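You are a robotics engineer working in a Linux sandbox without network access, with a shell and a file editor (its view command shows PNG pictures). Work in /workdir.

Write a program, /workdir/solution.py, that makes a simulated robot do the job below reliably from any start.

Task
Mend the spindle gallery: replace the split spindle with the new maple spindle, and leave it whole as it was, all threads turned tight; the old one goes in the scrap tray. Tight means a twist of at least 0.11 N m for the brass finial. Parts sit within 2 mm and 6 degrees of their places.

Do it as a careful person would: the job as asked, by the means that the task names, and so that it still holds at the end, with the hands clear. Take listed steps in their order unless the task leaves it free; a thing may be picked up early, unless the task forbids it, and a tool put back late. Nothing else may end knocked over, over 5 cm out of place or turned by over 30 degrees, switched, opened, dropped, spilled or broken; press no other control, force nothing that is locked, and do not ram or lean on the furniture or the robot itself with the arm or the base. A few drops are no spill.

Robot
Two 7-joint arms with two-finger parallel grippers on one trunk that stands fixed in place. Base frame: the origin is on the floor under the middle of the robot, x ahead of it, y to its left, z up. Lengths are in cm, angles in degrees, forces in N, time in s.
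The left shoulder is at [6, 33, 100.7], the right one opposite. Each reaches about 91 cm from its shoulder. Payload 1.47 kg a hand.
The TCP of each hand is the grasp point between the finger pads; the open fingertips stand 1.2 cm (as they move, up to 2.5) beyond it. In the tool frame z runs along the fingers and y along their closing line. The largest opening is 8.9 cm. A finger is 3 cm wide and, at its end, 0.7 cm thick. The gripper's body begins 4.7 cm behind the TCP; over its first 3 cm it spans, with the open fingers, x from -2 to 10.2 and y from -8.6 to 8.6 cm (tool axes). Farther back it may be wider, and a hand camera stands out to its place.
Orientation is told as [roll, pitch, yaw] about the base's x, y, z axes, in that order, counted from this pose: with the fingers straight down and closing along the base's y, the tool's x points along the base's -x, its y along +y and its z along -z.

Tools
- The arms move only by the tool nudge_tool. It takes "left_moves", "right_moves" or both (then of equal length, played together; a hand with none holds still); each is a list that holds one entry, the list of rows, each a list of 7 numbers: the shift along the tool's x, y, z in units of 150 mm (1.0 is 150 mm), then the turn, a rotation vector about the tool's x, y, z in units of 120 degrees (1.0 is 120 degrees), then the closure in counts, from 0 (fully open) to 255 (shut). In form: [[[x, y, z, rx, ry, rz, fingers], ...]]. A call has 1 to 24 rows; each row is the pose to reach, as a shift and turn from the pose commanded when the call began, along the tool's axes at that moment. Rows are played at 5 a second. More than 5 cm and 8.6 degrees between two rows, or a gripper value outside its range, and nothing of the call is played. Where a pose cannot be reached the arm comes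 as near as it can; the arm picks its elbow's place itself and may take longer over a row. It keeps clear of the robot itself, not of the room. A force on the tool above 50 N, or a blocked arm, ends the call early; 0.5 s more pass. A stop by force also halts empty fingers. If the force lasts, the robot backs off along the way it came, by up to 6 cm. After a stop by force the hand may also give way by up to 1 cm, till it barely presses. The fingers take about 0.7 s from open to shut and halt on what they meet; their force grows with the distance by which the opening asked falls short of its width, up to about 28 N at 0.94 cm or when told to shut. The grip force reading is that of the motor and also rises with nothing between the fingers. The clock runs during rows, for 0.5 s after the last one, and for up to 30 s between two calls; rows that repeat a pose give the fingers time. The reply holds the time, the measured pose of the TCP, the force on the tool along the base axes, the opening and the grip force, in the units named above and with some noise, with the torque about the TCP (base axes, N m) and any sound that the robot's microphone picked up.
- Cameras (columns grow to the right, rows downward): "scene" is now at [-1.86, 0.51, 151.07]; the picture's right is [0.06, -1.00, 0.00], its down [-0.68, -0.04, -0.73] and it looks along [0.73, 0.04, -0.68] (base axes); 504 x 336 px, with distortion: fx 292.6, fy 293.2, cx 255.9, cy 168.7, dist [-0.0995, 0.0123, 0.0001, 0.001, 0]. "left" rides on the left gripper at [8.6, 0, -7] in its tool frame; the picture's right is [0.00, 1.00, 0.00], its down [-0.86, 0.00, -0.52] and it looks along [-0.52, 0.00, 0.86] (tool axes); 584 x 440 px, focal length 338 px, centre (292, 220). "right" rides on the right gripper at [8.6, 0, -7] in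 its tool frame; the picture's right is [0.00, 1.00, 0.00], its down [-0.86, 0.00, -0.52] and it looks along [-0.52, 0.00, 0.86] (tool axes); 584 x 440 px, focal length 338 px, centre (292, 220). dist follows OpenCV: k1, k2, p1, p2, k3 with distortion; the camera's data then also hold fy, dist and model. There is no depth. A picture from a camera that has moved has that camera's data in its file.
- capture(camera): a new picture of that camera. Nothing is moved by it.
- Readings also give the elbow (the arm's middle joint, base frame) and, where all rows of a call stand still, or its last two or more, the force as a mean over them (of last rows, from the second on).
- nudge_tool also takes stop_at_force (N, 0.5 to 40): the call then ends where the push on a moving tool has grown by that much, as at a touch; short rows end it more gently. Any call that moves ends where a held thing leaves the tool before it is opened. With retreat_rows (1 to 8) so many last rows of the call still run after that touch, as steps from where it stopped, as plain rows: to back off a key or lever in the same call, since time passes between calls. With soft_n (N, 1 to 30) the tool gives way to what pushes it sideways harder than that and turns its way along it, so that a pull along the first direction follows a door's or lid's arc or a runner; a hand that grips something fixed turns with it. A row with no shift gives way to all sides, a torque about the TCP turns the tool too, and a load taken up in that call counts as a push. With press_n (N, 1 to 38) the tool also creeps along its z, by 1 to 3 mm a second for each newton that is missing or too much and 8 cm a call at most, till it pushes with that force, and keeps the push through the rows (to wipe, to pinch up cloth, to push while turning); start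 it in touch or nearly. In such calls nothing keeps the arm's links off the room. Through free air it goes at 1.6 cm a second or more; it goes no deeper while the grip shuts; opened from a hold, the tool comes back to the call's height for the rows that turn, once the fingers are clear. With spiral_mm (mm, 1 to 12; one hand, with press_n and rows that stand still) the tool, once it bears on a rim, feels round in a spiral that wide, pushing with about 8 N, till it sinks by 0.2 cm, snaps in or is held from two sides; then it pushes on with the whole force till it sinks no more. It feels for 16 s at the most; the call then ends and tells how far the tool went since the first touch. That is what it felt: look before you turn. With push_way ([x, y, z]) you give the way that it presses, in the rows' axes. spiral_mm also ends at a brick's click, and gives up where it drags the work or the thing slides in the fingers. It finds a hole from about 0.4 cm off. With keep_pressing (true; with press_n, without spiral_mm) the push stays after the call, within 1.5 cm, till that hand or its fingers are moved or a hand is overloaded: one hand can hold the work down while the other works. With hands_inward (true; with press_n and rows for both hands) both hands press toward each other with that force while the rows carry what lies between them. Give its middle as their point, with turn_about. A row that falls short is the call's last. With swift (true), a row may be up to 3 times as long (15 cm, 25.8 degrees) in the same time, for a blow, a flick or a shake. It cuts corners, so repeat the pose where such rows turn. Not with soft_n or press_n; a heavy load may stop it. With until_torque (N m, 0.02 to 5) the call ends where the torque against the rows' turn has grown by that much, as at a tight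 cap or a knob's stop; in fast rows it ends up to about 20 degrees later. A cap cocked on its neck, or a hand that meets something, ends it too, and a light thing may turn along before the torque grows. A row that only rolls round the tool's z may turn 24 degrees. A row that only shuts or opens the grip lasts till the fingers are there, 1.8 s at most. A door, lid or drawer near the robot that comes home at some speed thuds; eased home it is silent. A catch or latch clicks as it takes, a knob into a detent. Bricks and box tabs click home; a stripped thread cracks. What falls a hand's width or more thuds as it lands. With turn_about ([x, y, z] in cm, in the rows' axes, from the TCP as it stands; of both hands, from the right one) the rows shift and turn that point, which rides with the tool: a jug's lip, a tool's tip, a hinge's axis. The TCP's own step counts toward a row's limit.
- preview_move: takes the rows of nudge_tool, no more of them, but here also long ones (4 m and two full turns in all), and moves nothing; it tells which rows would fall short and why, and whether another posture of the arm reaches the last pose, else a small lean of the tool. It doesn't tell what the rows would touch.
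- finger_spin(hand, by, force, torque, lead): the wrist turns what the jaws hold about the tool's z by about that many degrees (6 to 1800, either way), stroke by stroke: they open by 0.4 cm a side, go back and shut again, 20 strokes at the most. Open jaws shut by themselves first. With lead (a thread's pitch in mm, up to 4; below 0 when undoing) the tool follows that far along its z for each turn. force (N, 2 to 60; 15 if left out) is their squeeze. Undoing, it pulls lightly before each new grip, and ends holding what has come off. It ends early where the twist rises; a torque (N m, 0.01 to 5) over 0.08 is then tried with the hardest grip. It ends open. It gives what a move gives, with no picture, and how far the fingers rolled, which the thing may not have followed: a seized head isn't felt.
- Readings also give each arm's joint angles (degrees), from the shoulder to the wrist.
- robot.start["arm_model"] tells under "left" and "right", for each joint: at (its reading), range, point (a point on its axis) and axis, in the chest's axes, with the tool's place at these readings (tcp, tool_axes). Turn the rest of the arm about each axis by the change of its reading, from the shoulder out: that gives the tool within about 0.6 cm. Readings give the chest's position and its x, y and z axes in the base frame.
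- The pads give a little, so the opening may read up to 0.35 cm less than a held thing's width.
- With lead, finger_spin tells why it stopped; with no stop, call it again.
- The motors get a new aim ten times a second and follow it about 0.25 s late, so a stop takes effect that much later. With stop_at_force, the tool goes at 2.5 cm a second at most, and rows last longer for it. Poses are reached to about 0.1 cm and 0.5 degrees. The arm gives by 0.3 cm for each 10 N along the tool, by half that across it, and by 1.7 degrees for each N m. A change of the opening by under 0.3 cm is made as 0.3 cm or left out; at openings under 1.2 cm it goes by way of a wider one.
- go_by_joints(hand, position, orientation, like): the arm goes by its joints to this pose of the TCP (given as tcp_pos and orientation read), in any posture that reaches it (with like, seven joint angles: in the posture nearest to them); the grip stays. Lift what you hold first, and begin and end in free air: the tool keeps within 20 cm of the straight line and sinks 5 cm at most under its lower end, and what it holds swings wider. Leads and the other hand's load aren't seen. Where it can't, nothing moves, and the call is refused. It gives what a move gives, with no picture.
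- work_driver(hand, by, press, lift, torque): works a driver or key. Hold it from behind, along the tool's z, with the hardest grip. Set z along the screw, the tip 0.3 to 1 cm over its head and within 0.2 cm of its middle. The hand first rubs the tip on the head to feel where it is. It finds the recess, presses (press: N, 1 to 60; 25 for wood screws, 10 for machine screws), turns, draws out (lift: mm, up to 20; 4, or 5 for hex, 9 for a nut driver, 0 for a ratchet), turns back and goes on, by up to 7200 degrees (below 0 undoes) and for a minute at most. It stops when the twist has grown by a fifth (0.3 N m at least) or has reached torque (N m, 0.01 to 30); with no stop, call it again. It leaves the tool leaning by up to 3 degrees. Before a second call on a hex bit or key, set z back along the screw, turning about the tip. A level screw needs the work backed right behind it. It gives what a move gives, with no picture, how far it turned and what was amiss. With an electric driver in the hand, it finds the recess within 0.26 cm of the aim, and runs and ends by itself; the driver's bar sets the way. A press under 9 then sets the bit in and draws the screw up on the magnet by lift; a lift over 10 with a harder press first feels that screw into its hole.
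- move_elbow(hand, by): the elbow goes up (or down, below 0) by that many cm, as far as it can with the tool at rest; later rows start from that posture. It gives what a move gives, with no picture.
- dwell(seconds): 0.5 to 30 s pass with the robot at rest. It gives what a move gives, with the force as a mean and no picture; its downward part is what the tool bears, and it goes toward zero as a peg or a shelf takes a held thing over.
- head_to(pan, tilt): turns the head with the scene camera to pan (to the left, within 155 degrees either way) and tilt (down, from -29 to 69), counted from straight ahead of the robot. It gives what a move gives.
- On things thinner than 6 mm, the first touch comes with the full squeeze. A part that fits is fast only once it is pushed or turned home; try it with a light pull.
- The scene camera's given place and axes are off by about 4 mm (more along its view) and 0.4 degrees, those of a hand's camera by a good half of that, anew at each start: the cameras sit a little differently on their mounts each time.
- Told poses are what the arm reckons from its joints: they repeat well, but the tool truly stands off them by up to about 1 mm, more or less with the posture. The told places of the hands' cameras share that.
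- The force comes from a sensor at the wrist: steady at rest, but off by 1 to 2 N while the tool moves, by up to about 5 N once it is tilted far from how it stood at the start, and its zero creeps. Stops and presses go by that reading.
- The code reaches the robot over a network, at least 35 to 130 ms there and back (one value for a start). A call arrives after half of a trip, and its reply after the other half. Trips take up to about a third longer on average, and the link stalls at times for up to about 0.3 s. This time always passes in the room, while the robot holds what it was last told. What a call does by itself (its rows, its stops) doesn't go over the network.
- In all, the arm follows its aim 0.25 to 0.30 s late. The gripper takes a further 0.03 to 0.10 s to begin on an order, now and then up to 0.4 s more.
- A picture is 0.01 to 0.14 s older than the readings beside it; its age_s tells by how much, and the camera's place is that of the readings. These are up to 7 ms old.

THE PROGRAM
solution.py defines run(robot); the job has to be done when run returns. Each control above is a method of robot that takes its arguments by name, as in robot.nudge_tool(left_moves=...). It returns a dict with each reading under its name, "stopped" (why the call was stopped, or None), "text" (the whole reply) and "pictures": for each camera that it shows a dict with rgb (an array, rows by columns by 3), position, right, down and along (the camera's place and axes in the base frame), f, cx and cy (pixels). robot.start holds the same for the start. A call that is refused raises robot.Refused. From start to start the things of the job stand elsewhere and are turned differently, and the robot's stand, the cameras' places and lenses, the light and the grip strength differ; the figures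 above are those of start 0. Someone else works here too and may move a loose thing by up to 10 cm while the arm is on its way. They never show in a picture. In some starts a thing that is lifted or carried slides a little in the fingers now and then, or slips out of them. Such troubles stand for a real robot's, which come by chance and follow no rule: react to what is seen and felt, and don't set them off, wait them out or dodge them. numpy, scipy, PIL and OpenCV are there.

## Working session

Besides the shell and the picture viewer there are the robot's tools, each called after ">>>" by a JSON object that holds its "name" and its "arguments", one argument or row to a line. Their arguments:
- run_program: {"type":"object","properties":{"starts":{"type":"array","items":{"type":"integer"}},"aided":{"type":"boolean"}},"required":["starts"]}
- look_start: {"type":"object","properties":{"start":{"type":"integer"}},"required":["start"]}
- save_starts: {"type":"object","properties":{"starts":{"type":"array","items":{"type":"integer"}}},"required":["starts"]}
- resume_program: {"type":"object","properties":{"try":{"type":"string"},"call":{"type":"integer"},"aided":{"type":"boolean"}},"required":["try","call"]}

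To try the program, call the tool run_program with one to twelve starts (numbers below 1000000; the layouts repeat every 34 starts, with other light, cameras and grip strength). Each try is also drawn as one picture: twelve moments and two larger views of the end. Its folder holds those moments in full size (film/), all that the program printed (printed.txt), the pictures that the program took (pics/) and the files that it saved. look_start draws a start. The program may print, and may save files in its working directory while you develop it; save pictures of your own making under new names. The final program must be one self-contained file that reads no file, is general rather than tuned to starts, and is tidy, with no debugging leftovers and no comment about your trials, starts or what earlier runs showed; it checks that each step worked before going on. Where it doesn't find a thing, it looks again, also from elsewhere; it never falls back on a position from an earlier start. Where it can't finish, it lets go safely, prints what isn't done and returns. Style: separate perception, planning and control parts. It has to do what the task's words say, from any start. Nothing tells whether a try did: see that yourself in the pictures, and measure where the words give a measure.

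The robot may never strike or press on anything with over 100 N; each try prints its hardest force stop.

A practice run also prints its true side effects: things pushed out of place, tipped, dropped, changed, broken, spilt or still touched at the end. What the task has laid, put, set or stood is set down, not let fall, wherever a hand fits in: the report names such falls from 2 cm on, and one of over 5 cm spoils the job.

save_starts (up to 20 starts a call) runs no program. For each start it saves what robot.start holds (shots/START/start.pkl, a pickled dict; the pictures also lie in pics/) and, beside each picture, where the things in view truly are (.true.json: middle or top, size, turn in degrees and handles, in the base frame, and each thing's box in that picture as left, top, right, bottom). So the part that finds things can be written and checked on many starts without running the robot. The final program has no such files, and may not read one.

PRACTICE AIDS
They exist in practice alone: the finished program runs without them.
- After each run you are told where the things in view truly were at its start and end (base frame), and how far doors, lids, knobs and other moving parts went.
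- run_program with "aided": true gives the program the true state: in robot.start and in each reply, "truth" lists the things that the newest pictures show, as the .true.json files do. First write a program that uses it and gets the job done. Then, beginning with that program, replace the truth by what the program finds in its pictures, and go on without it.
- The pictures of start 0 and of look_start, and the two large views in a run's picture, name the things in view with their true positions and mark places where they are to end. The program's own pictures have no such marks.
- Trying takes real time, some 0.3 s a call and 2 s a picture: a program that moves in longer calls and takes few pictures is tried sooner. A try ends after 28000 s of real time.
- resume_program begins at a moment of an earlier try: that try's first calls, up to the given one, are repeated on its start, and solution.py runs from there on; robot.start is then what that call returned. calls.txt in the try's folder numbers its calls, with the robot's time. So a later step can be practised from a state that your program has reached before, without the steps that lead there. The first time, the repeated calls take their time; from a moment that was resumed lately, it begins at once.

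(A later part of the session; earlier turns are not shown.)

```bash
cd /workdir; cat src/plan.py
```

```text
# --------------------------------------------------------------------------------------
# Planning
# --------------------------------------------------------------------------------------

SHOULDERS = {"left": np.array([6.0, 33.0, 100.7]), "right": np.array([6.0, -33.0, 100.7])}
WRIST_LENGTH, WRIST_OFFSET, ARM_REACH, WRIST_SWING = 24.68, 7.6, 63.3, 165
LEANS, LEAN_RANGE = (0, 10, 15, 20, 25, 40, 50, 62, -10, -20, -30, -40), (-46, 66)
ASKEW = (0, 20, -20)
ROOMY, NARROW = 0.4, 0.1        # what the fingers keep from other things about a part
HEADROOM = 1.5          # under a load that is carried
DRAG = 4.0              # how far a part that is hemmed in is drawn along
PORCH, PORCH_END = 12.0, -19.0      # how far in front of the gallery a load is brought round, and to where


def free_yaw(side, point):
    """The yaw at which the wrist is in the middle of its range."""
    return 180 + bearing(point - SHOULDERS[side])


def nearest_first(point):
    return sorted(SHOULDERS, key=lambda side: np.linalg.norm(point - SHOULDERS[side]))


def stretch(side, pose):
    wrist = pose.p - WRIST_LENGTH * pose.R[:, 2] - SHOULDERS[side]
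    along = wrist @ pose.R[:, 2]
    return np.hypot(along, np.linalg.norm(wrist - along * pose.R[:, 2]) - WRIST_OFFSET)


def reachable(side, *poses, spare=0.0):
    return all(stretch(side, pose) <= ARM_REACH - spare and abs(pose.yaw - free_yaw(side, pose.p)) < WRIST_SWING
               and LEAN_RANGE[0] <= pose.lean <= LEAN_RANGE[1] for pose in poses)


def within_reach(side, pose):
    """`pose`, drawn toward the shoulder as far as need be."""
    for _ in range(200):
        if stretch(side, pose) < ARM_REACH:
            break
        pose = pose.shifted(0.25 * unit((SHOULDERS[side] - pose.p) * [1, 1, 0]))
    return pose


def home(side):
    point = np.array([42, np.copysign(45, SHOULDERS[side][1]), 110])
    return Pose(point, free_yaw(side, point))


def lookout(side, spot):
    """A pose from which the hand's camera looks straight down on `spot`."""
    return within_reach(side, Pose.placing(LENS + 36 * SIGHT, spot, free_yaw(side, spot), -bearing(SIGHT[::-2])))


def in_front(world, pose):
    x, y, _ = world.base.local(pose.p)
    return pose.shifted(world.base.R @ [max(0, PORCH_END - x), max(0, PORCH - y), 0])


def crosses_gallery(world, start, goal):
    points = world.base.local(np.linspace(start.p, goal.p))[:, :2]
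    return np.linalg.norm(points[-1] - points[0]) > 3 and (np.abs(points) < [-PORCH_END, PORCH - 3]).all(axis=1).any()


class Room:
    """What a hand and its load have to keep clear of."""

    def __init__(self, world, *without):
        clouds = [(body, body.cloud()) for body in world.bodies(*without)]
        self.things = [(body, cloud, cloud.min(axis=0), cloud.max(axis=0)) for body, cloud in clouds]
        self.bench = world.bench

    def clears(self, body, margin):
        """Whether `body` stays `margin` away from all things."""
        points = body.cloud()
        for thing, cloud, low, high in self.things:
            if (points.min(axis=0) < high + margin).all() and (points.max(axis=0) > low - margin).all():
                if thing.holds(points[points[:, 2] < high[2] + margin], margin).any() \
                        or body.holds(cloud, margin).any():
                    return False
        return True

    def admits(self, bodies, poses, margin, height):
        """Whether `bodies`, which ride with the tool, keep `margin` from all things and `height` over the bench."""
        moved = [body.riding(pose) for body in bodies for pose in poses]
        return all(body.cloud()[:, 2].min() > self.bench + height and self.clears(body, margin) for body in moved)


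def routes(world, side, start, goal, width, hold):
    """Free ways from `start` to `goal`, in level legs that are as low as can be, and then higher ones.

    A load is rather brought round in front of the gallery than over it.
    """
    room, bodies = Room(world), [hand_shape(width), *([hold] if hold else [])]

    def free(one, other, margin):
        poses = [other, *one.steps(other, 1.5, 6)]
        return all(stretch(side, pose) < ARM_REACH + 0.3 for pose in poses) \
            and room.admits(bodies, poses, margin, margin)

    def leg(one, other, lowest):
        for z in np.arange(lowest, 125):
            first, last = (within_reach(side, pose.at_height(z)) for pose in (one, other))
            if free(first, first, HEADROOM - 0.4) and free(first, last, HEADROOM - 0.4):
                return [first, last]
        return []

    heights, out, back = (start.p[2], goal.p[2]), in_front(world, start), in_front(world, goal)
    direct = [(start, goal, max(heights))]
    around = [(start, out, heights[0]), (out, back, min(heights)), (back, goal, heights[1])]
    for extra in (0, 3, 7, 12):
        for plan in (around, direct) if hold and crosses_gallery(world, start, goal) else (direct, around):
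            legs = [leg(one, other, z + extra) for one, other, z in plan]
            way = [start, *(pose for poses in legs for pose in poses), goal]
            if all(legs) and all(free(one, other, 0) for one, other in zip(way[::2], way[1::2])):
                yield way[1:]


def pad_point(lean, depth):
    """The point of the pads that lies `depth` above their lowest corner, and well inside them."""
    sin, cos = abs(np.sin(np.radians(lean))), np.cos(np.radians(lean))
    inset = min(PAD_HALF, depth * (1 - 0.55 * cos) / max(sin, 1e-6))
    return np.array([np.sign(lean) * (inset - PAD_HALF), 0, TIP - (depth - inset * sin) / cos])


def pinched(body, kind, tool):
    """How `body` lies in the tool's axes once the fingers have shut on it and turned it between them."""
    hold = body.within(tool)
    axis = hold.R[:, kind.axis]
    across = max((k for k in range(3) if k != kind.axis), key=lambda k: abs(hold.R[1, k]))
    R = np.zeros((3, 3))
    R[:, kind.axis], R[1, across] = unit(axis * [1, 0, 1]), np.copysign(1, hold.R[1, across])
    third = 3 - kind.axis - across
    R[:, third] = np.cross(R[:, third - 2], R[:, third - 1])
    along = (PADS - hold.p) @ axis
    return hold.at((hold.p + along * (axis - R[:, kind.axis])) * [1, 0, 1], R)


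def following(pose, kind, before, after):
    """`pose`, which was planned about a part that stood as `before`, for the part as `after`."""
    angle = bearing(after.R[:, kind.axis]) - bearing(before.R[:, kind.axis])
    return pose.swung(before.p, 0 if standing(before, kind) else angle).shifted(after.p - before.p)


def thickness(hold):
    return float(np.ptp(hold.cloud()[:, 1]))


def pose_for(hold, kind, target, yaw):
    """The pose near `yaw` in which a part that is held as `hold` comes nearest to `target`."""
    if kind is RAILS:
        yaw += wrap(bearing(target.R @ hold.R[1]) - 90 - yaw)
    elif not standing(target, kind):
        yaw += wrap(bearing(target.R[:, 2]) - yaw, 180)
    wanted, held = target.R[:, kind.axis] @ Pose(target.p, yaw).R, hold.R[:, kind.axis]
    return Pose.placing(hold.p, target.p, yaw, wrap(bearing(wanted[::-2]) - bearing(held[::-2])))


def rise_over(body, pose):
    """How far the tool has to rise from `pose` for its open fingers to be well above `body`."""
    cloud = body.cloud()
    top = cloud[np.linalg.norm((cloud - pose.p)[:, :2], axis=1) < 6, 2].max(initial=0)
    return max(3.0, top + 1.2 - fingers(3.0).riding(pose).cloud()[:, 2].min())


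def yaws_for(world, side, kind, body, askew=(0,)):
    """The yaws that are worth a try at `body`, each with its cost. A lying one may be met `askew`."""
    along, middle = bearing(world.base.R[:, 0]), free_yaw(side, body.p)
    liked = along + 180 * ((side == "left") != (kind is RAILS))
    if standing(body, kind):
        yaws = [(0, along + angle) for angle in range(0, 360, 15)]
    else:
        yaws = [(abs(off) / 8, bearing(body.R[:, kind.axis]) + way + off) for way in (0, 180) for off in askew]
    yaws = [(cost, middle + wrap(yaw - middle)) for cost, yaw in yaws]
    return [(cost + abs(yaw - liked) / 90, yaw) for cost, yaw in yaws]


class Grasp(NamedTuple):
    """A pose of a hand about a part, and how far its fingers may open there."""
    side: str
    pose: Pose
    opening: float

    def resembles(self, side, pose):
        return side == self.side and np.allclose(pose.R, self.pose.R, atol=0.3) \
            and np.linalg.norm(pose.p - self.pose.p) < 3


def with_room(room, side, pose, hold, margin=NARROW):
    """The grasp at `pose`, if the open fingers can come there from above and leave again."""
    rise = rise_over(hold.riding(pose), pose)
    if reachable(side, pose, pose.raised(rise)):
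        for opening in thickness(hold) + np.array([2.0, 1.0, 3.0, 4.5]):
            if room.admits([hand_shape(opening)], [pose, *pose.steps(pose.raised(rise), 1.5, 6)], margin, 0.1):
                return Grasp(side, pose, opening)
    return None


class Turning(NamedTuple):
    """How a finial is turned on its stud: about `centre`, by `span` a stroke, to both sides of `pose`."""
    side: str
    centre: np.ndarray
    pose: Pose
    span: float

    def at(self, angle, height):
        return self.pose.swung(self.centre, angle).raised(height)

    def about(self, point):
        """The same about the vertical through `point`."""
        shift = (point - self.centre) * [1, 1, 0]
        return self._replace(centre=self.centre + shift, pose=self.pose.shifted(shift))

    def arc(self, start, end, first_height, last_height, pace=20.0):
        """The rows of a stroke. Only a pure roll of the tool may go at the full pace."""
        rows = int(np.ceil(max(abs(end - start) / min(pace, 7.5 if self.pose.lean else pace), 1)))
        return [self.at(*row) for row in np.linspace((start, first_height), (end, last_height), rows + 1)[1:]]


def on_stud(world, finial):
    return standing(finial.body, FINIALS) and np.linalg.norm(finial.body.p - finial.seat.riding(world.base).p) < 1.3


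def plan_turning(world, finial):
    centre, along = finial.seat.riding(world.base).p, bearing(world.base.R[:, 0])
    for (lean, span), side in product(((0, 240), (10, 120), (15, 120), (15, 90), (20, 90), (25, 90)),
                                      nearest_first(centre)):
        yaw = free_yaw(side, centre) + wrap(along - free_yaw(side, centre), 15)
        pose = Pose.placing(pad_point(lean, FINIALS.depth), centre, yaw, lean)
        if reachable(side, *(pose.swung(centre, k * span / 2).raised(4.5) for k in (-1, 0, 1)), spare=1.7):
            return Turning(side, centre, pose, span)
    raise Trouble(f"the {finial.name} is out of reach")


class Goal:
    """Where a part is to be set down: as any of `targets`, the best first."""
    sink = 0.0

    def __init__(self, world, part):
        self.world, self.part = world, part

    def suits(self, side, pose, hold):
        """Whether that hand may set the part down here from `pose`, holding it as `hold`."""
        return True

    def placement(self, room, side, hold):
        """The best target for the part as it is held, with the grasp that it is let go in, or None."""
        kind, options = self.part.kind, []
        for rank, target in enumerate(self.targets):
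            for cost, yaw in yaws_for(self.world, side, kind, target):
                pose = pose_for(hold, kind, target, yaw)
                if abs(wrap(pose.yaw - yaw)) < 20 and reachable(side, pose) and self.suits(side, pose, hold) \
                        and (kind is not RAILS or abs((target.R @ hold.R[1])[2]) < 0.1):
                    options.append((cost + rank, target, pose))
        for _, target, pose in sorted(options, key=lambda option: option[0]):
            if not self.sink:       # where the fingers would reach the bench first, the part has a little way to fall
                lowest = fingers(round(thickness(hold), 1)).riding(pose).cloud()[:, 2].min()
                pose = pose.raised(np.clip(self.world.bench + 0.15 - lowest, 0, 0.7))
            grasp = with_room(room, side, pose, hold)
            if grasp and reachable(side, pose.raised(self.sink + HEADROOM)):
                return target, grasp
        return None


class Bench(Goal):
    """A free place on the bench `near` a spot, for a part with any of the `axes` (both in the gallery's)."""

    def __init__(self, world, part, axes, near=(0, PORCH)):
        super().__init__(world, part)
        self.axes, self.near = axes, near

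    def detour(self, body):
        return np.abs(self.world.base.local(body.p)[:2] - self.near).sum()

    @cached_property
    def targets(self):
        world, room, options = self.world, Room(self.world, self.part.body), []
        spots = {self.near, *product(range(-16, 50, 2), (12, 10)), *product(range(33, 50, 4), (2, 6))}
        for R in self.axes:
            lowest = resting(self.part.kind.shape, world.base.R @ R, 0)
            bodies = [lowest.at(lowest.p + world.base.point((*spot, 0))) for spot in spots]
            options += [(self.detour(body) + 30 * world.clutter(body), body) for body in bodies]
        bodies = (body for _, body in sorted(options, key=lambda option: option[0]) if room.clears(body, 2))
        return list(islice(bodies, 16))

    def reached(self):
        body = self.part.body
        return body.cloud()[:, 2].min() < self.world.bench + 0.4 and any(body.R[2] @ R[2] > 0.99 for R in self.axes) \
            and all(self.detour(body) < self.detour(best) + 6 for best in self.targets[:1])


class Tray(Goal):
    """The scrap tray, in which a spindle is laid as flat as the hand can."""

    @cached_property
    def targets(self):
        tray, found = self.world.tray, []
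        for slope, aside, way, end in product((90, 75, 62, 52, 40), (0, 10, -10, 25, -25), (0, 180), (0, 180)):
            R = tray.R @ turn("z", aside + way)
            body = resting(SPINDLE, R @ turn("y", slope) @ turn("x", end), tray.p[2] + TRAY_FLOOR)
            found.append(body.at(body.p + tray.p * [1, 1, 0] - R[:, 0] * 4.4 * (1 - np.sin(np.radians(slope)))))
        return found

    def reached(self):
        return bool((np.abs(self.world.tray.local(self.part.body.cloud())) < [7.5, 4.5, 3]).all())


class Seat(Goal):
    """The part's own place in the gallery."""

    def __init__(self, world, part):
        super().__init__(world, part)
        self.sink = part.kind.sink
        self.turning = plan_turning(world, part) if part.kind is FINIALS else None

    @property
    def targets(self):
        seat = self.part.seat.riding(self.world.base)
        if self.turning:
            return [seat]
        return [seat, seat.at(seat.p, seat.R @ turn("z" if self.part.kind is RAILS else "x", 180))]

    def suits(self, side, pose, hold):
        if self.turning:
            start = self.turning.pose.yaw + self.turning.span / 2
            return side == self.turning.side and abs(pose.yaw - start) < 7 \
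                and abs(pose.lean - self.turning.pose.lean) < 12
        return self.part.kind is not RAILS or np.linalg.norm(hold.p) < 8

    def reached(self):
        body, axis = self.part.body, self.part.kind.axis
        return (self.part.tight or not self.turning) and any(
            np.linalg.norm(body.p - seat.p) < 0.4 and body.R[:, axis] @ seat.R[:, axis] > 0.995
            and body.R[2] @ seat.R[2] > 0.995 for seat in self.targets)


def parking(world, part):
    """On the bench, the way up that the part has in the gallery."""
    return Bench(world, part, [np.eye(3), turn("z", 180)] if part.kind is RAILS else [np.eye(3)], part.parking)


def stopovers(world, part):
    """Places to set a part down and take it anew, where no single grasp brings it to its goal."""
    if part.kind is RAILS:
        return [parking(world, part)]
    if part.kind is FINIALS:
        return [parking(world, part), Bench(world, part, [turn("z", yaw) @ LYING for yaw in (0, 180)])]
    return [Bench(world, part, [turn("z", yaw) @ turn("y", slope) for yaw in (0, 180) for slope in slopes])
            for slopes in ((90,), (62, 118))]


def last_resorts(world, part, hold):
    """The bench for a part that is held too awkwardly for anything else, in the ways from which it falls least."""
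    axes = sorted((Pose(np.zeros(3), 0, lean).R @ hold.R for lean in LEANS),
                  key=lambda R: resting(part.kind.shape, R, 0).p[2])
    return [Bench(world, part, [R, turn("z", 180) @ R]) for R in axes]


def plan_grasp(world, goal, at_work, failed, margin):
    """The best grasp of the goal's part that has not `failed` twice, or None.

    It keeps `margin` from other things, and can bring the part there even if that sits a little askew in it.
    """
    part, room, others = goal.part, Room(world), Room(world, goal.part.body)
    body, kind, targets = part.body, part.kind, goal.targets
    axis, cloud, options = body.R[:, kind.axis], body.cloud(), []
    for side in SHOULDERS if targets else ():
        far = sum(np.linalg.norm(point - SHOULDERS[side]) for point in (body.p, targets[0].p)) / 30
        for (cost, yaw), lean in product(yaws_for(world, side, kind, body, ASKEW if kind is SPINDLES else (0,)), LEANS):
            ahead = np.copysign(1, axis @ Pose(body.p, yaw).R[:, 0])
            for rank, along in enumerate([kind.neck] if standing(body, kind) else kind.spots):
                if standing(body, kind):
                    point, depth = body.p + axis * np.sign(axis[2]) * along, kind.depth
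                else:
                    point = body.p + axis * ahead * along
                    depth = point[2] - cloud[np.abs((cloud - point) @ axis) < 1, 2].min() - 0.18
                options.append((far + cost + rank / 3 + abs(lean - kind.lean) / 20 + 0.5 * (side != at_work),
                                side, Pose.placing(pad_point(lean, depth), point, yaw, lean)))
    placeable = {}
    for _, side, pose in sorted(options, key=lambda option: option[0]):
        if reachable(side, pose) and sum(grasp.resembles(side, pose) for grasp in failed) < 2:
            hold = pinched(body, kind, pose)
            if abs(axis @ pose.R[:, 1]) > 0.2 and not others.clears(hold.riding(pose), 0.1):
                continue
            key = (side, *hold.p.round(1), *(hold.R if kind is RAILS else hold.R[:, 2]).round(1).flat)
            if key not in placeable:
                placeable[key] = all(goal.placement(others, side, tilted(hold, angle)) for angle in (-3, 3))
            grasp = placeable[key] and with_room(room, side, pose, hold, margin)
            if grasp and others.admits(map(hand_shape, np.arange(thickness(hold), grasp.opening)), [pose], 0, 0):
                return grasp
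    return None


def choose_grasp(world, goals, at_work, failed, margin):
    """A grasp for the first of `goals` that there is one for, or None."""
    return next(filter(None, (plan_grasp(world, goal, at_work, failed, margin) for goal in goals)), None)


def plan_drag(world, part):
    """How the shut fingers can press on a part that is hemmed in and draw it into the open.

    Gives the hand and its first and last pose, or None.
    """
    body, room, cloud = part.body, Room(world, part.body), part.body.cloud()
    top = np.r_[body.p[:2], cloud[np.linalg.norm((cloud - body.p)[:, :2], axis=1) < 1.5, 2].max()]
    hemmed = part.state == "loose" and not room.clears(body, 3)
    for way in (0, 30, -30, 60, -60, 90, -90, 135, -135, 180) * hemmed:
        ahead = turn("z", way) @ world.base.R[:, 1]
        if not all(room.clears(body.at(body.p + ahead * gone), gone / 3 - 0.2) for gone in np.linspace(1, DRAG, 4)):
            continue
        for lead, side, yaw in product((-1, 0, 1, 1.3), nearest_first(top), bearing(ahead) + np.array([0, 180])):
            middle = free_yaw(side, top)
            first = Pose(top + ahead * lead + UP * TIP, middle + wrap(yaw - middle))
            poses = [first.raised(3), first, *first.steps(first.shifted(ahead * DRAG), 1, 1)]
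            if reachable(side, *poses) and room.admits([hand_shape(0.0)], poses, 0.1, 0.1):
                return side, first, poses[-1]
    return None
```

```bash
cd /workdir; cat src/job.py
```

```text
# --------------------------------------------------------------------------------------
# The job
# --------------------------------------------------------------------------------------

TRIES = 18
TIGHT = 0.12            # the twist that a finial has to stand, a little over what is asked
THREAD_ANGLE = 360 * THREAD / PITCH
SEARCH_OFFSETS = [np.zeros(3), np.zeros(3)] + [turn("z", 135 * k) @ [0.13 + 0.01 * k, 0, 0] for k in range(8)]


class Job(Arms):

    def steps(self):
        return [("find the gallery, the new spindle and the tray", self.survey),
                ("take off the finials and the rail", self.take_apart),
                ("lay the split spindle in the tray", self.scrap),
                ("set in the new spindle", self.fill_row),
                ("put the rail back", self.cap),
                ("screw both finials on tight", self.fasten),
                ("check the whole", self.inspect)]

    # Finding things

    def survey(self):
        for hand in self.hands.values():
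            hand.unfold(home(hand.side))
        world = self.world = World(self.spot_gallery())
        views = self.study("left", world.finials[1])
        views += [self.look_at(world.base.point((*world.rail.parking, 0))), *self.study("right", world.finials[0])]
        spots = [(0, 16), (-26, 10), (26, 10), (0, -4), (-26, -4), (26, -4)]
        while not take_stock(views, world):
            if not spots:
                raise Trouble("the tray, the new spindle or the split one is not to be seen")
            views.append(self.look_at(world.base.point((*spots.pop(0), 0))))

    def spot_gallery(self):
        """The gallery's base as the head sees it, or failing that a hand."""
        def views():
            for direction in (None, (0, 45), (25, 45), (-25, 45)):
                yield self.look_from_head(direction)
            for side, hand in self.hands.items():
                self.hand = hand
                hand.line(lookout(side, np.array([52, SHOULDERS[side][1] / 3, BENCH_HEIGHT + 8])))
                view = self.look()
                hand.line(home(side))
                yield view

        for view in views():
            base = find_gallery([view], (62, 0), (32, 55), range(0, 180, 6))
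            if base:
                return base
        raise Trouble("the gallery is not to be seen")

    def study(self, side, finial):
        """Look at one end of the gallery with one hand, and learn how its camera sits. Gives the views."""
        world, overviews = self.world, []
        for y in (9, 4, 14):
            overviews.append(self.look_at(world.base.point((finial.seat.p[0], y, 0)), side))
            yaws = bearing(world.base.R[:, 0]) + np.arange(-4, 5, 2)
            world.move_base(find_gallery(overviews[-1:], world.base.p, (20, 25), yaws) or world.base)
            views, above = list(overviews), finial.body.p + UP * 5.8
            for angle in (90, 0, -90):
                self.travel(within_reach(side, Pose(above, free_yaw(side, above) + angle)))
                views.append(self.look())
            if calibrate(views, world, self.cameras[side]):
                return views
        raise Trouble(f"the {side} hand's camera does not make out the gallery")

    def find(self, part):
        """Look for a lost part: first about where it was last, then all over the bench."""
        world, views = self.world, []
        x, y, _ = world.base.local(part.body.p)
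        for radius, least, spots in ((14, 0.55, [(x - 7, max(y, 8) - 2), (x + 7, max(y, 8) + 6)]),
                                     (24, 0.55, [(x - 10, -2), (x + 10, -2)]),
                                     (60, 0.5, [(-24, 12), (0, 14), (30, 12), (30, -8), (-24, -8)]),
                                     (14, 0.3, [])):
            views += [self.look_at(world.base.point((*spot, 0))) for spot in spots]
            if any(view.sees(world.tray.cloud(), []).all() for view in views):
                world.tray = find_tray(views, world) or world.tray
            body, mark = seek_part(views, world, part, radius)
            if mark > least:
                part.body, part.state = body, "loose"
                return
        raise Trouble(f"the {part.name} is not to be found")

    def sight(self, part, views):
        """Check that a part is about where it should be, and note just where, unless it is hidden."""
        if not in_sight(views, self.world, part):
            return
        body, mark = match_part(views, self.world, part, part.body, 0.4)
        if mark < 0.35:
            part.state = "lost"
            raise Mishap(f"the {part.name} is not where it was")
        if part.state == "loose":
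            part.body = body

    def sight_tray(self, view):
        """Look for the tray anew if it does not show under the load."""
        world, before = self.world, self.world.tray
        if share([view], before, steel_blue, [self.hold.riding(self.hand.tool)]) < 0.7:
            world.tray = find_tray([self.look_at(before.p)], world) or before
            if np.linalg.norm(world.tray.p - before.p) > 1:
                raise Mishap("the tray has been moved")

    # Moving parts

    def bring(self, part, goal_for):
        """Bring a part to its goal, whatever has to be found, set down or taken anew on the way."""
        world, failed, failures = self.world, [], 0
        for attempt in range(TRIES):
            try:
                if part.state == "lost":
                    self.find(part)
                goal = goal_for(world, part)
                goals = [goal, *stopovers(world, part)]
                if part.state != "held":
                    if goal.reached():
                        if isinstance(goal, Seat):
                            world.seat(part)
                        return
                    self.fetch(part, goals, failed, may_drag=attempt < TRIES / 2)
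                if self.load and self.put(goals if failures < 2 else goals[1:]) is goal and isinstance(goal, Bench):
                    return
                failures = 0
            except Mishap as mishap:
                self.note(part, mishap)
                failures = failures + 1 if self.holding() else 0
                self.back_off()
        raise Trouble(f"the {part.name} could not be brought to its place")

    def fetch(self, part, goals, failed, may_drag):
        """Get a part into a hand, or only into the open if it is hemmed in. A grasp that fails is added to `failed`."""
        world, grasp = self.world, None
        if part.kind is FINIALS and on_stud(world, part):
            return self.unscrew(part)
        if part.state == "loose":
            grasp = choose_grasp(world, goals, self.hand.side, failed, ROOMY)
            way_out = may_drag and not grasp and plan_drag(world, part)
            if way_out:
                return self.drag(part, *way_out)
        grasp = grasp or choose_grasp(world, goals, self.hand.side, failed, NARROW)
        if not grasp:
            raise Trouble(f"the {part.name} cannot be taken where it lies")
        try:
            self.take(part, grasp)
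        except Mishap as mishap:
            failed += [grasp] * (2 if isinstance(mishap, Blocked) else 1)
            raise

    def note(self, part, mishap):
        print(f"With the {part.name}: {mishap}. Trying again.")

    def back_off(self):
        for _ in range(3):
            try:
                return self.recover()
            except Mishap:
                continue
        raise Trouble("the hand does not come free")

    def drag(self, part, side, first, last):
        """Press the shut fingers on a part and draw it along the bench."""
        hand = self.use(side)
        hand.shut()
        self.travel(first.raised(3))
        part.state = "lost"
        hand.line(first.raised(0.6), stop_at_force=5)
        if not hand.creep(-1.2, 3, hand.wrench()):
            hand.line(last.at_height(hand.pose.p[2]), 0.5)
        hand.line(hand.pose.raised(3))
        part.body = part.body.at(part.body.p + last.p - first.p)

    def approach(self, part, grasp):
        """Bring the open fingers about a part, looking at it on the way. Gives how it will be held."""
        planned, hand = part.body, self.use(grasp.side)

        def aim():
            if part.state == "seated":
                see_base(self.look(), self.world)
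            else:
                self.sight(part, [self.look()])
            return following(grasp.pose, part.kind, planned, part.body)

        hand.open(grasp.opening)
        self.travel(grasp.pose.raised(rise_over(part.body, grasp.pose)))
        pose = aim()
        hand.line(pose.at_height(hand.pose.p[2]))
        try:
            hand.settle(pose, stop_at_force=5)
        except Mishap:
            part.state = "lost"
            raise
        if part.state == "loose":
            hand.settle(aim())
        return pinched(planned, part.kind, grasp.pose)

    def take(self, part, grasp):
        hold = self.approach(part, grasp)
        zero = self.hand.wrench()
        self.pinch(part, hold)
        if not self.draw_off(zero):
            raise Mishap("it sticks")
        self.hand.line(self.hand.pose.raised(HEADROOM - 0.1), 1.0)

    def put(self, goals):
        """Bring the load to the first of `goals` that it can come to as it is held. Gives that goal."""
        self.check_hold()
        room = Room(self.world)
        for goal in goals + last_resorts(self.world, self.load, self.hold):
            placement = goal.placement(room, self.hand.side, self.hold)
            if placement:
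                (self.insert if isinstance(goal, Seat) else self.set_down)(goal, *placement)
                return goal
        raise Trouble(f"there is no place for the {self.load.name}")

    def hover(self, target, grasp, height):
        """Bring the load to `height` over `target`. Gives the pose in which it would be there."""
        pose = pose_for(self.hold, self.load.kind, target, grasp.pose.yaw)
        if abs(pose.lean - grasp.pose.lean) > 10:
            raise Mishap("it has turned in the fingers")
        self.travel(pose.raised(height))
        return pose

    def set_down(self, goal, target, grasp):
        part = self.load
        self.hover(target, grasp, HEADROOM + 0.5)
        view = self.check_hold()
        if isinstance(goal, Tray):
            self.sight_tray(view)
        self.hover(target, grasp, HEADROOM)
        self.lower()
        if part.kind is SPINDLES:       # it may fall flat and roll
            self.let_go(grasp.opening, "lost")
        else:
            self.let_go(grasp.opening, "loose")
            part.body = target.at(np.r_[part.body.p[:2], target.p[2]])
            self.sight(part, [self.look()])

    def insert(self, goal, target, grasp):
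        """Feel the load into its seat, a little to another side each time that it does not go in."""
        hand, part, world = self.hand, self.load, self.world
        for offset in SEARCH_OFFSETS:
            if part.kind is SPINDLES:       # it stands out better against the bench than against the gallery
                self.travel(in_front(world, grasp.pose.raised(goal.sink + HEADROOM)))
                self.check_hold()
            self.hover(target, grasp, goal.sink + HEADROOM)
            view = self.look() if part.kind is SPINDLES else self.check_hold()
            see_base(view, world, [self.hold.riding(hand.tool)])
            seat = max(goal.targets, key=lambda seat: (seat.R * target.R).sum())
            pose = pose_for(self.hold, part.kind, seat, grasp.pose.yaw).shifted(offset)
            hand.settle(pose.raised(goal.sink + 0.8))
            zero = hand.wrench()
            hand.feel_down(goal.sink + 1.3, 2.5)
            above = hand.pose.p[2] - pose.p[2]
            if part.kind is FINIALS and above < goal.sink + 0.2 and self.thread_takes(zero):
                return self.screw_down(part, goal.turning)
            if part.kind is not FINIALS and above < 0.3:
                self.let_go(grasp.opening, "seated")
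                world.seat(part)
                return self.sight(part, [self.look()])
            if not self.draw_off(zero):
                raise Mishap("it sticks")
        raise Mishap("it does not go in")

    # Turning finials

    def regrip(self, turning, angle, height):
        """Open the fingers, swing them round the finial to `angle` and shut them again."""
        hand = self.hand
        hand.open(3.7)
        now = hand.pose.yaw - turning.pose.yaw
        if not np.allclose(hand.pose.p, turning.at(now, height).p, atol=0.12):
            hand.line(turning.at(now, height))
        hand.play(turning.arc(now, angle, height, height))
        hand.shut()
        if abs(hand.width - thickness(FINIAL)) > 0.3:
            raise Mishap("the fingers did not close on it")

    def unscrew(self, finial):
        """Turn a finial off its stud; a light pull tells when it is free."""
        turning = plan_turning(self.world, finial)
        height = float(np.clip(finial.body.p[2] - turning.centre[2], 0, THREAD))
        turned = 0 if finial.state == "seated" else THREAD_ANGLE
        finial.body = finial.body.at(turning.centre + UP * height, np.eye(3))
        hold = self.approach(finial, Grasp(turning.side, turning.at(0, height), 4.3))
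        hand, half = self.hand, turning.span / 2
        turning = turning.about(finial.body.p)
        finial.state, finial.tight = "lost", False
        for _ in range(int((THREAD_ANGLE + 900) / turning.span)):
            turned += turning.span
            hand.open(3.7)
            zero = hand.wrench() if turned >= THREAD_ANGLE else None
            self.regrip(turning, -half, height)
            risen = min(height + turning.span * PITCH / 360, THREAD + 0.05)
            hand.play(turning.arc(-half, half, height, risen))
            height = risen
            if turned >= THREAD_ANGLE:
                self.take_over(finial, hold)
                if self.draw_off(zero):
                    return hand.line(hand.pose.raised(HEADROOM - 0.7))
                self.load, self.hold, finial.state = None, None, "lost"
        raise Trouble(f"the {finial.name} does not come off")

    def thread_takes(self, zero):
        """Give the held finial a first turn on its stud, and try it with a light pull."""
        hand = self.hand
        first = Turning(hand.side, self.hold.riding(hand.pose).p, hand.pose, 90)
        hand.play(first.arc(0, -90, 0, -0.03))
        return not self.draw_off(zero)

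    def screw_down(self, finial, turning):
        """Turn a finial down to the rail, tighten it as hard as the pads can and check the twist."""
        hand, half = self.hand, turning.span / 2
        turning = turning.about(self.hold.riding(hand.pose).p)
        finial.body, finial.state = finial.seat.riding(self.world.base), "lost"
        self.load = self.hold = None
        for turned in np.arange(90, THREAD_ANGLE + 900, turning.span):
            high, low = np.maximum(THREAD - (turned + np.array([0, turning.span])) * PITCH / 360, 0)
            self.regrip(turning, half, high)
            if not hand.play(turning.arc(half, -half, high, low), **({"until_torque": 0.07} if low < 0.12 else {})):
                break
        for count in range(10):
            self.regrip(turning, 45, 0)
            if not hand.play(turning.arc(45, -45, 0, 0, 4), **({"until_torque": TIGHT} if count >= 4 else {})):
                finial.tight = True
                break
        hand.open(4.3)
        hand.line(turning.at(hand.pose.yaw - turning.pose.yaw, 0))
        hand.play(turning.arc(hand.pose.yaw - turning.pose.yaw, 0, 0, 0))
        hand.line(turning.at(0, 4.4), 1.5)
        self.world.seat(finial)
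        self.sight(finial, [self.look()])
        if not finial.tight:
            raise Mishap("it does not come tight")

    # Checks

    def check(self, parts, views):
        """Mark those of `parts` as lost that do not show in their places."""
        for part in parts:
            try:
                self.sight(part, views)
            except Mishap as mishap:
                self.note(part, mishap)

    def take_apart(self):
        for part in (*self.world.finials, self.world.rail):
            self.bring(part, parking)

    def scrap(self):
        self.bring(self.world.split, Tray)

    def fill_row(self):
        """Set in the new spindle, and any other that is no longer in its socket."""
        world = self.world
        self.bring(world.spare, Seat)
        self.check(world.spindles, [self.look_at(world.base.point((0, 11, 0)))])
        for spindle in world.spindles:
            self.bring(spindle, Seat)

    def cap(self):
        self.bring(self.world.rail, Seat)

    def fasten(self):
        for finial in self.world.finials[::-1]:
            self.bring(finial, Seat)

    def inspect(self):
        world = self.world
        views = [self.look_at(world.base.point((x, 12, 0))) for x in STUDS]
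        self.check(world.parts, views)
        self.bring(world.split, Tray)
        for part in world.parts:
            if part.state == "lost":
                self.find(part)
                if not Seat(world, part).reached():
                    raise Trouble(f"the {part.name} is not in its place")

    def stand_down(self):
        """Set down what is still held, and take the hands clear."""
        try:
            if self.load:
                self.back_off()
            if self.load:
                self.put(stopovers(self.world, self.load))
        except (Trouble, Mishap, self.robot.Refused):
            if self.load:
                self.lower()
                self.let_go(self.hand.width + 1.0, "lost")
        if self.world:
            self.travel(home(self.hand.side))


def run(robot):
    job = Job(robot)
    steps = job.steps()
    try:
        while steps:
            steps[0][1]()
            steps.pop(0)
    except (Trouble, Mishap, robot.Refused) as trouble:
        print(f"Stopped: {trouble}. Not done: {'; '.join(name for name, _ in steps)}.")
    else:
        print("The gallery is mended, its finials are tight and the split spindle lies in the tray.")
    try:
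        job.stand_down()
    except (Trouble, Mishap, robot.Refused) as trouble:
        print(f"The hand could not be taken back: {trouble}.")
```

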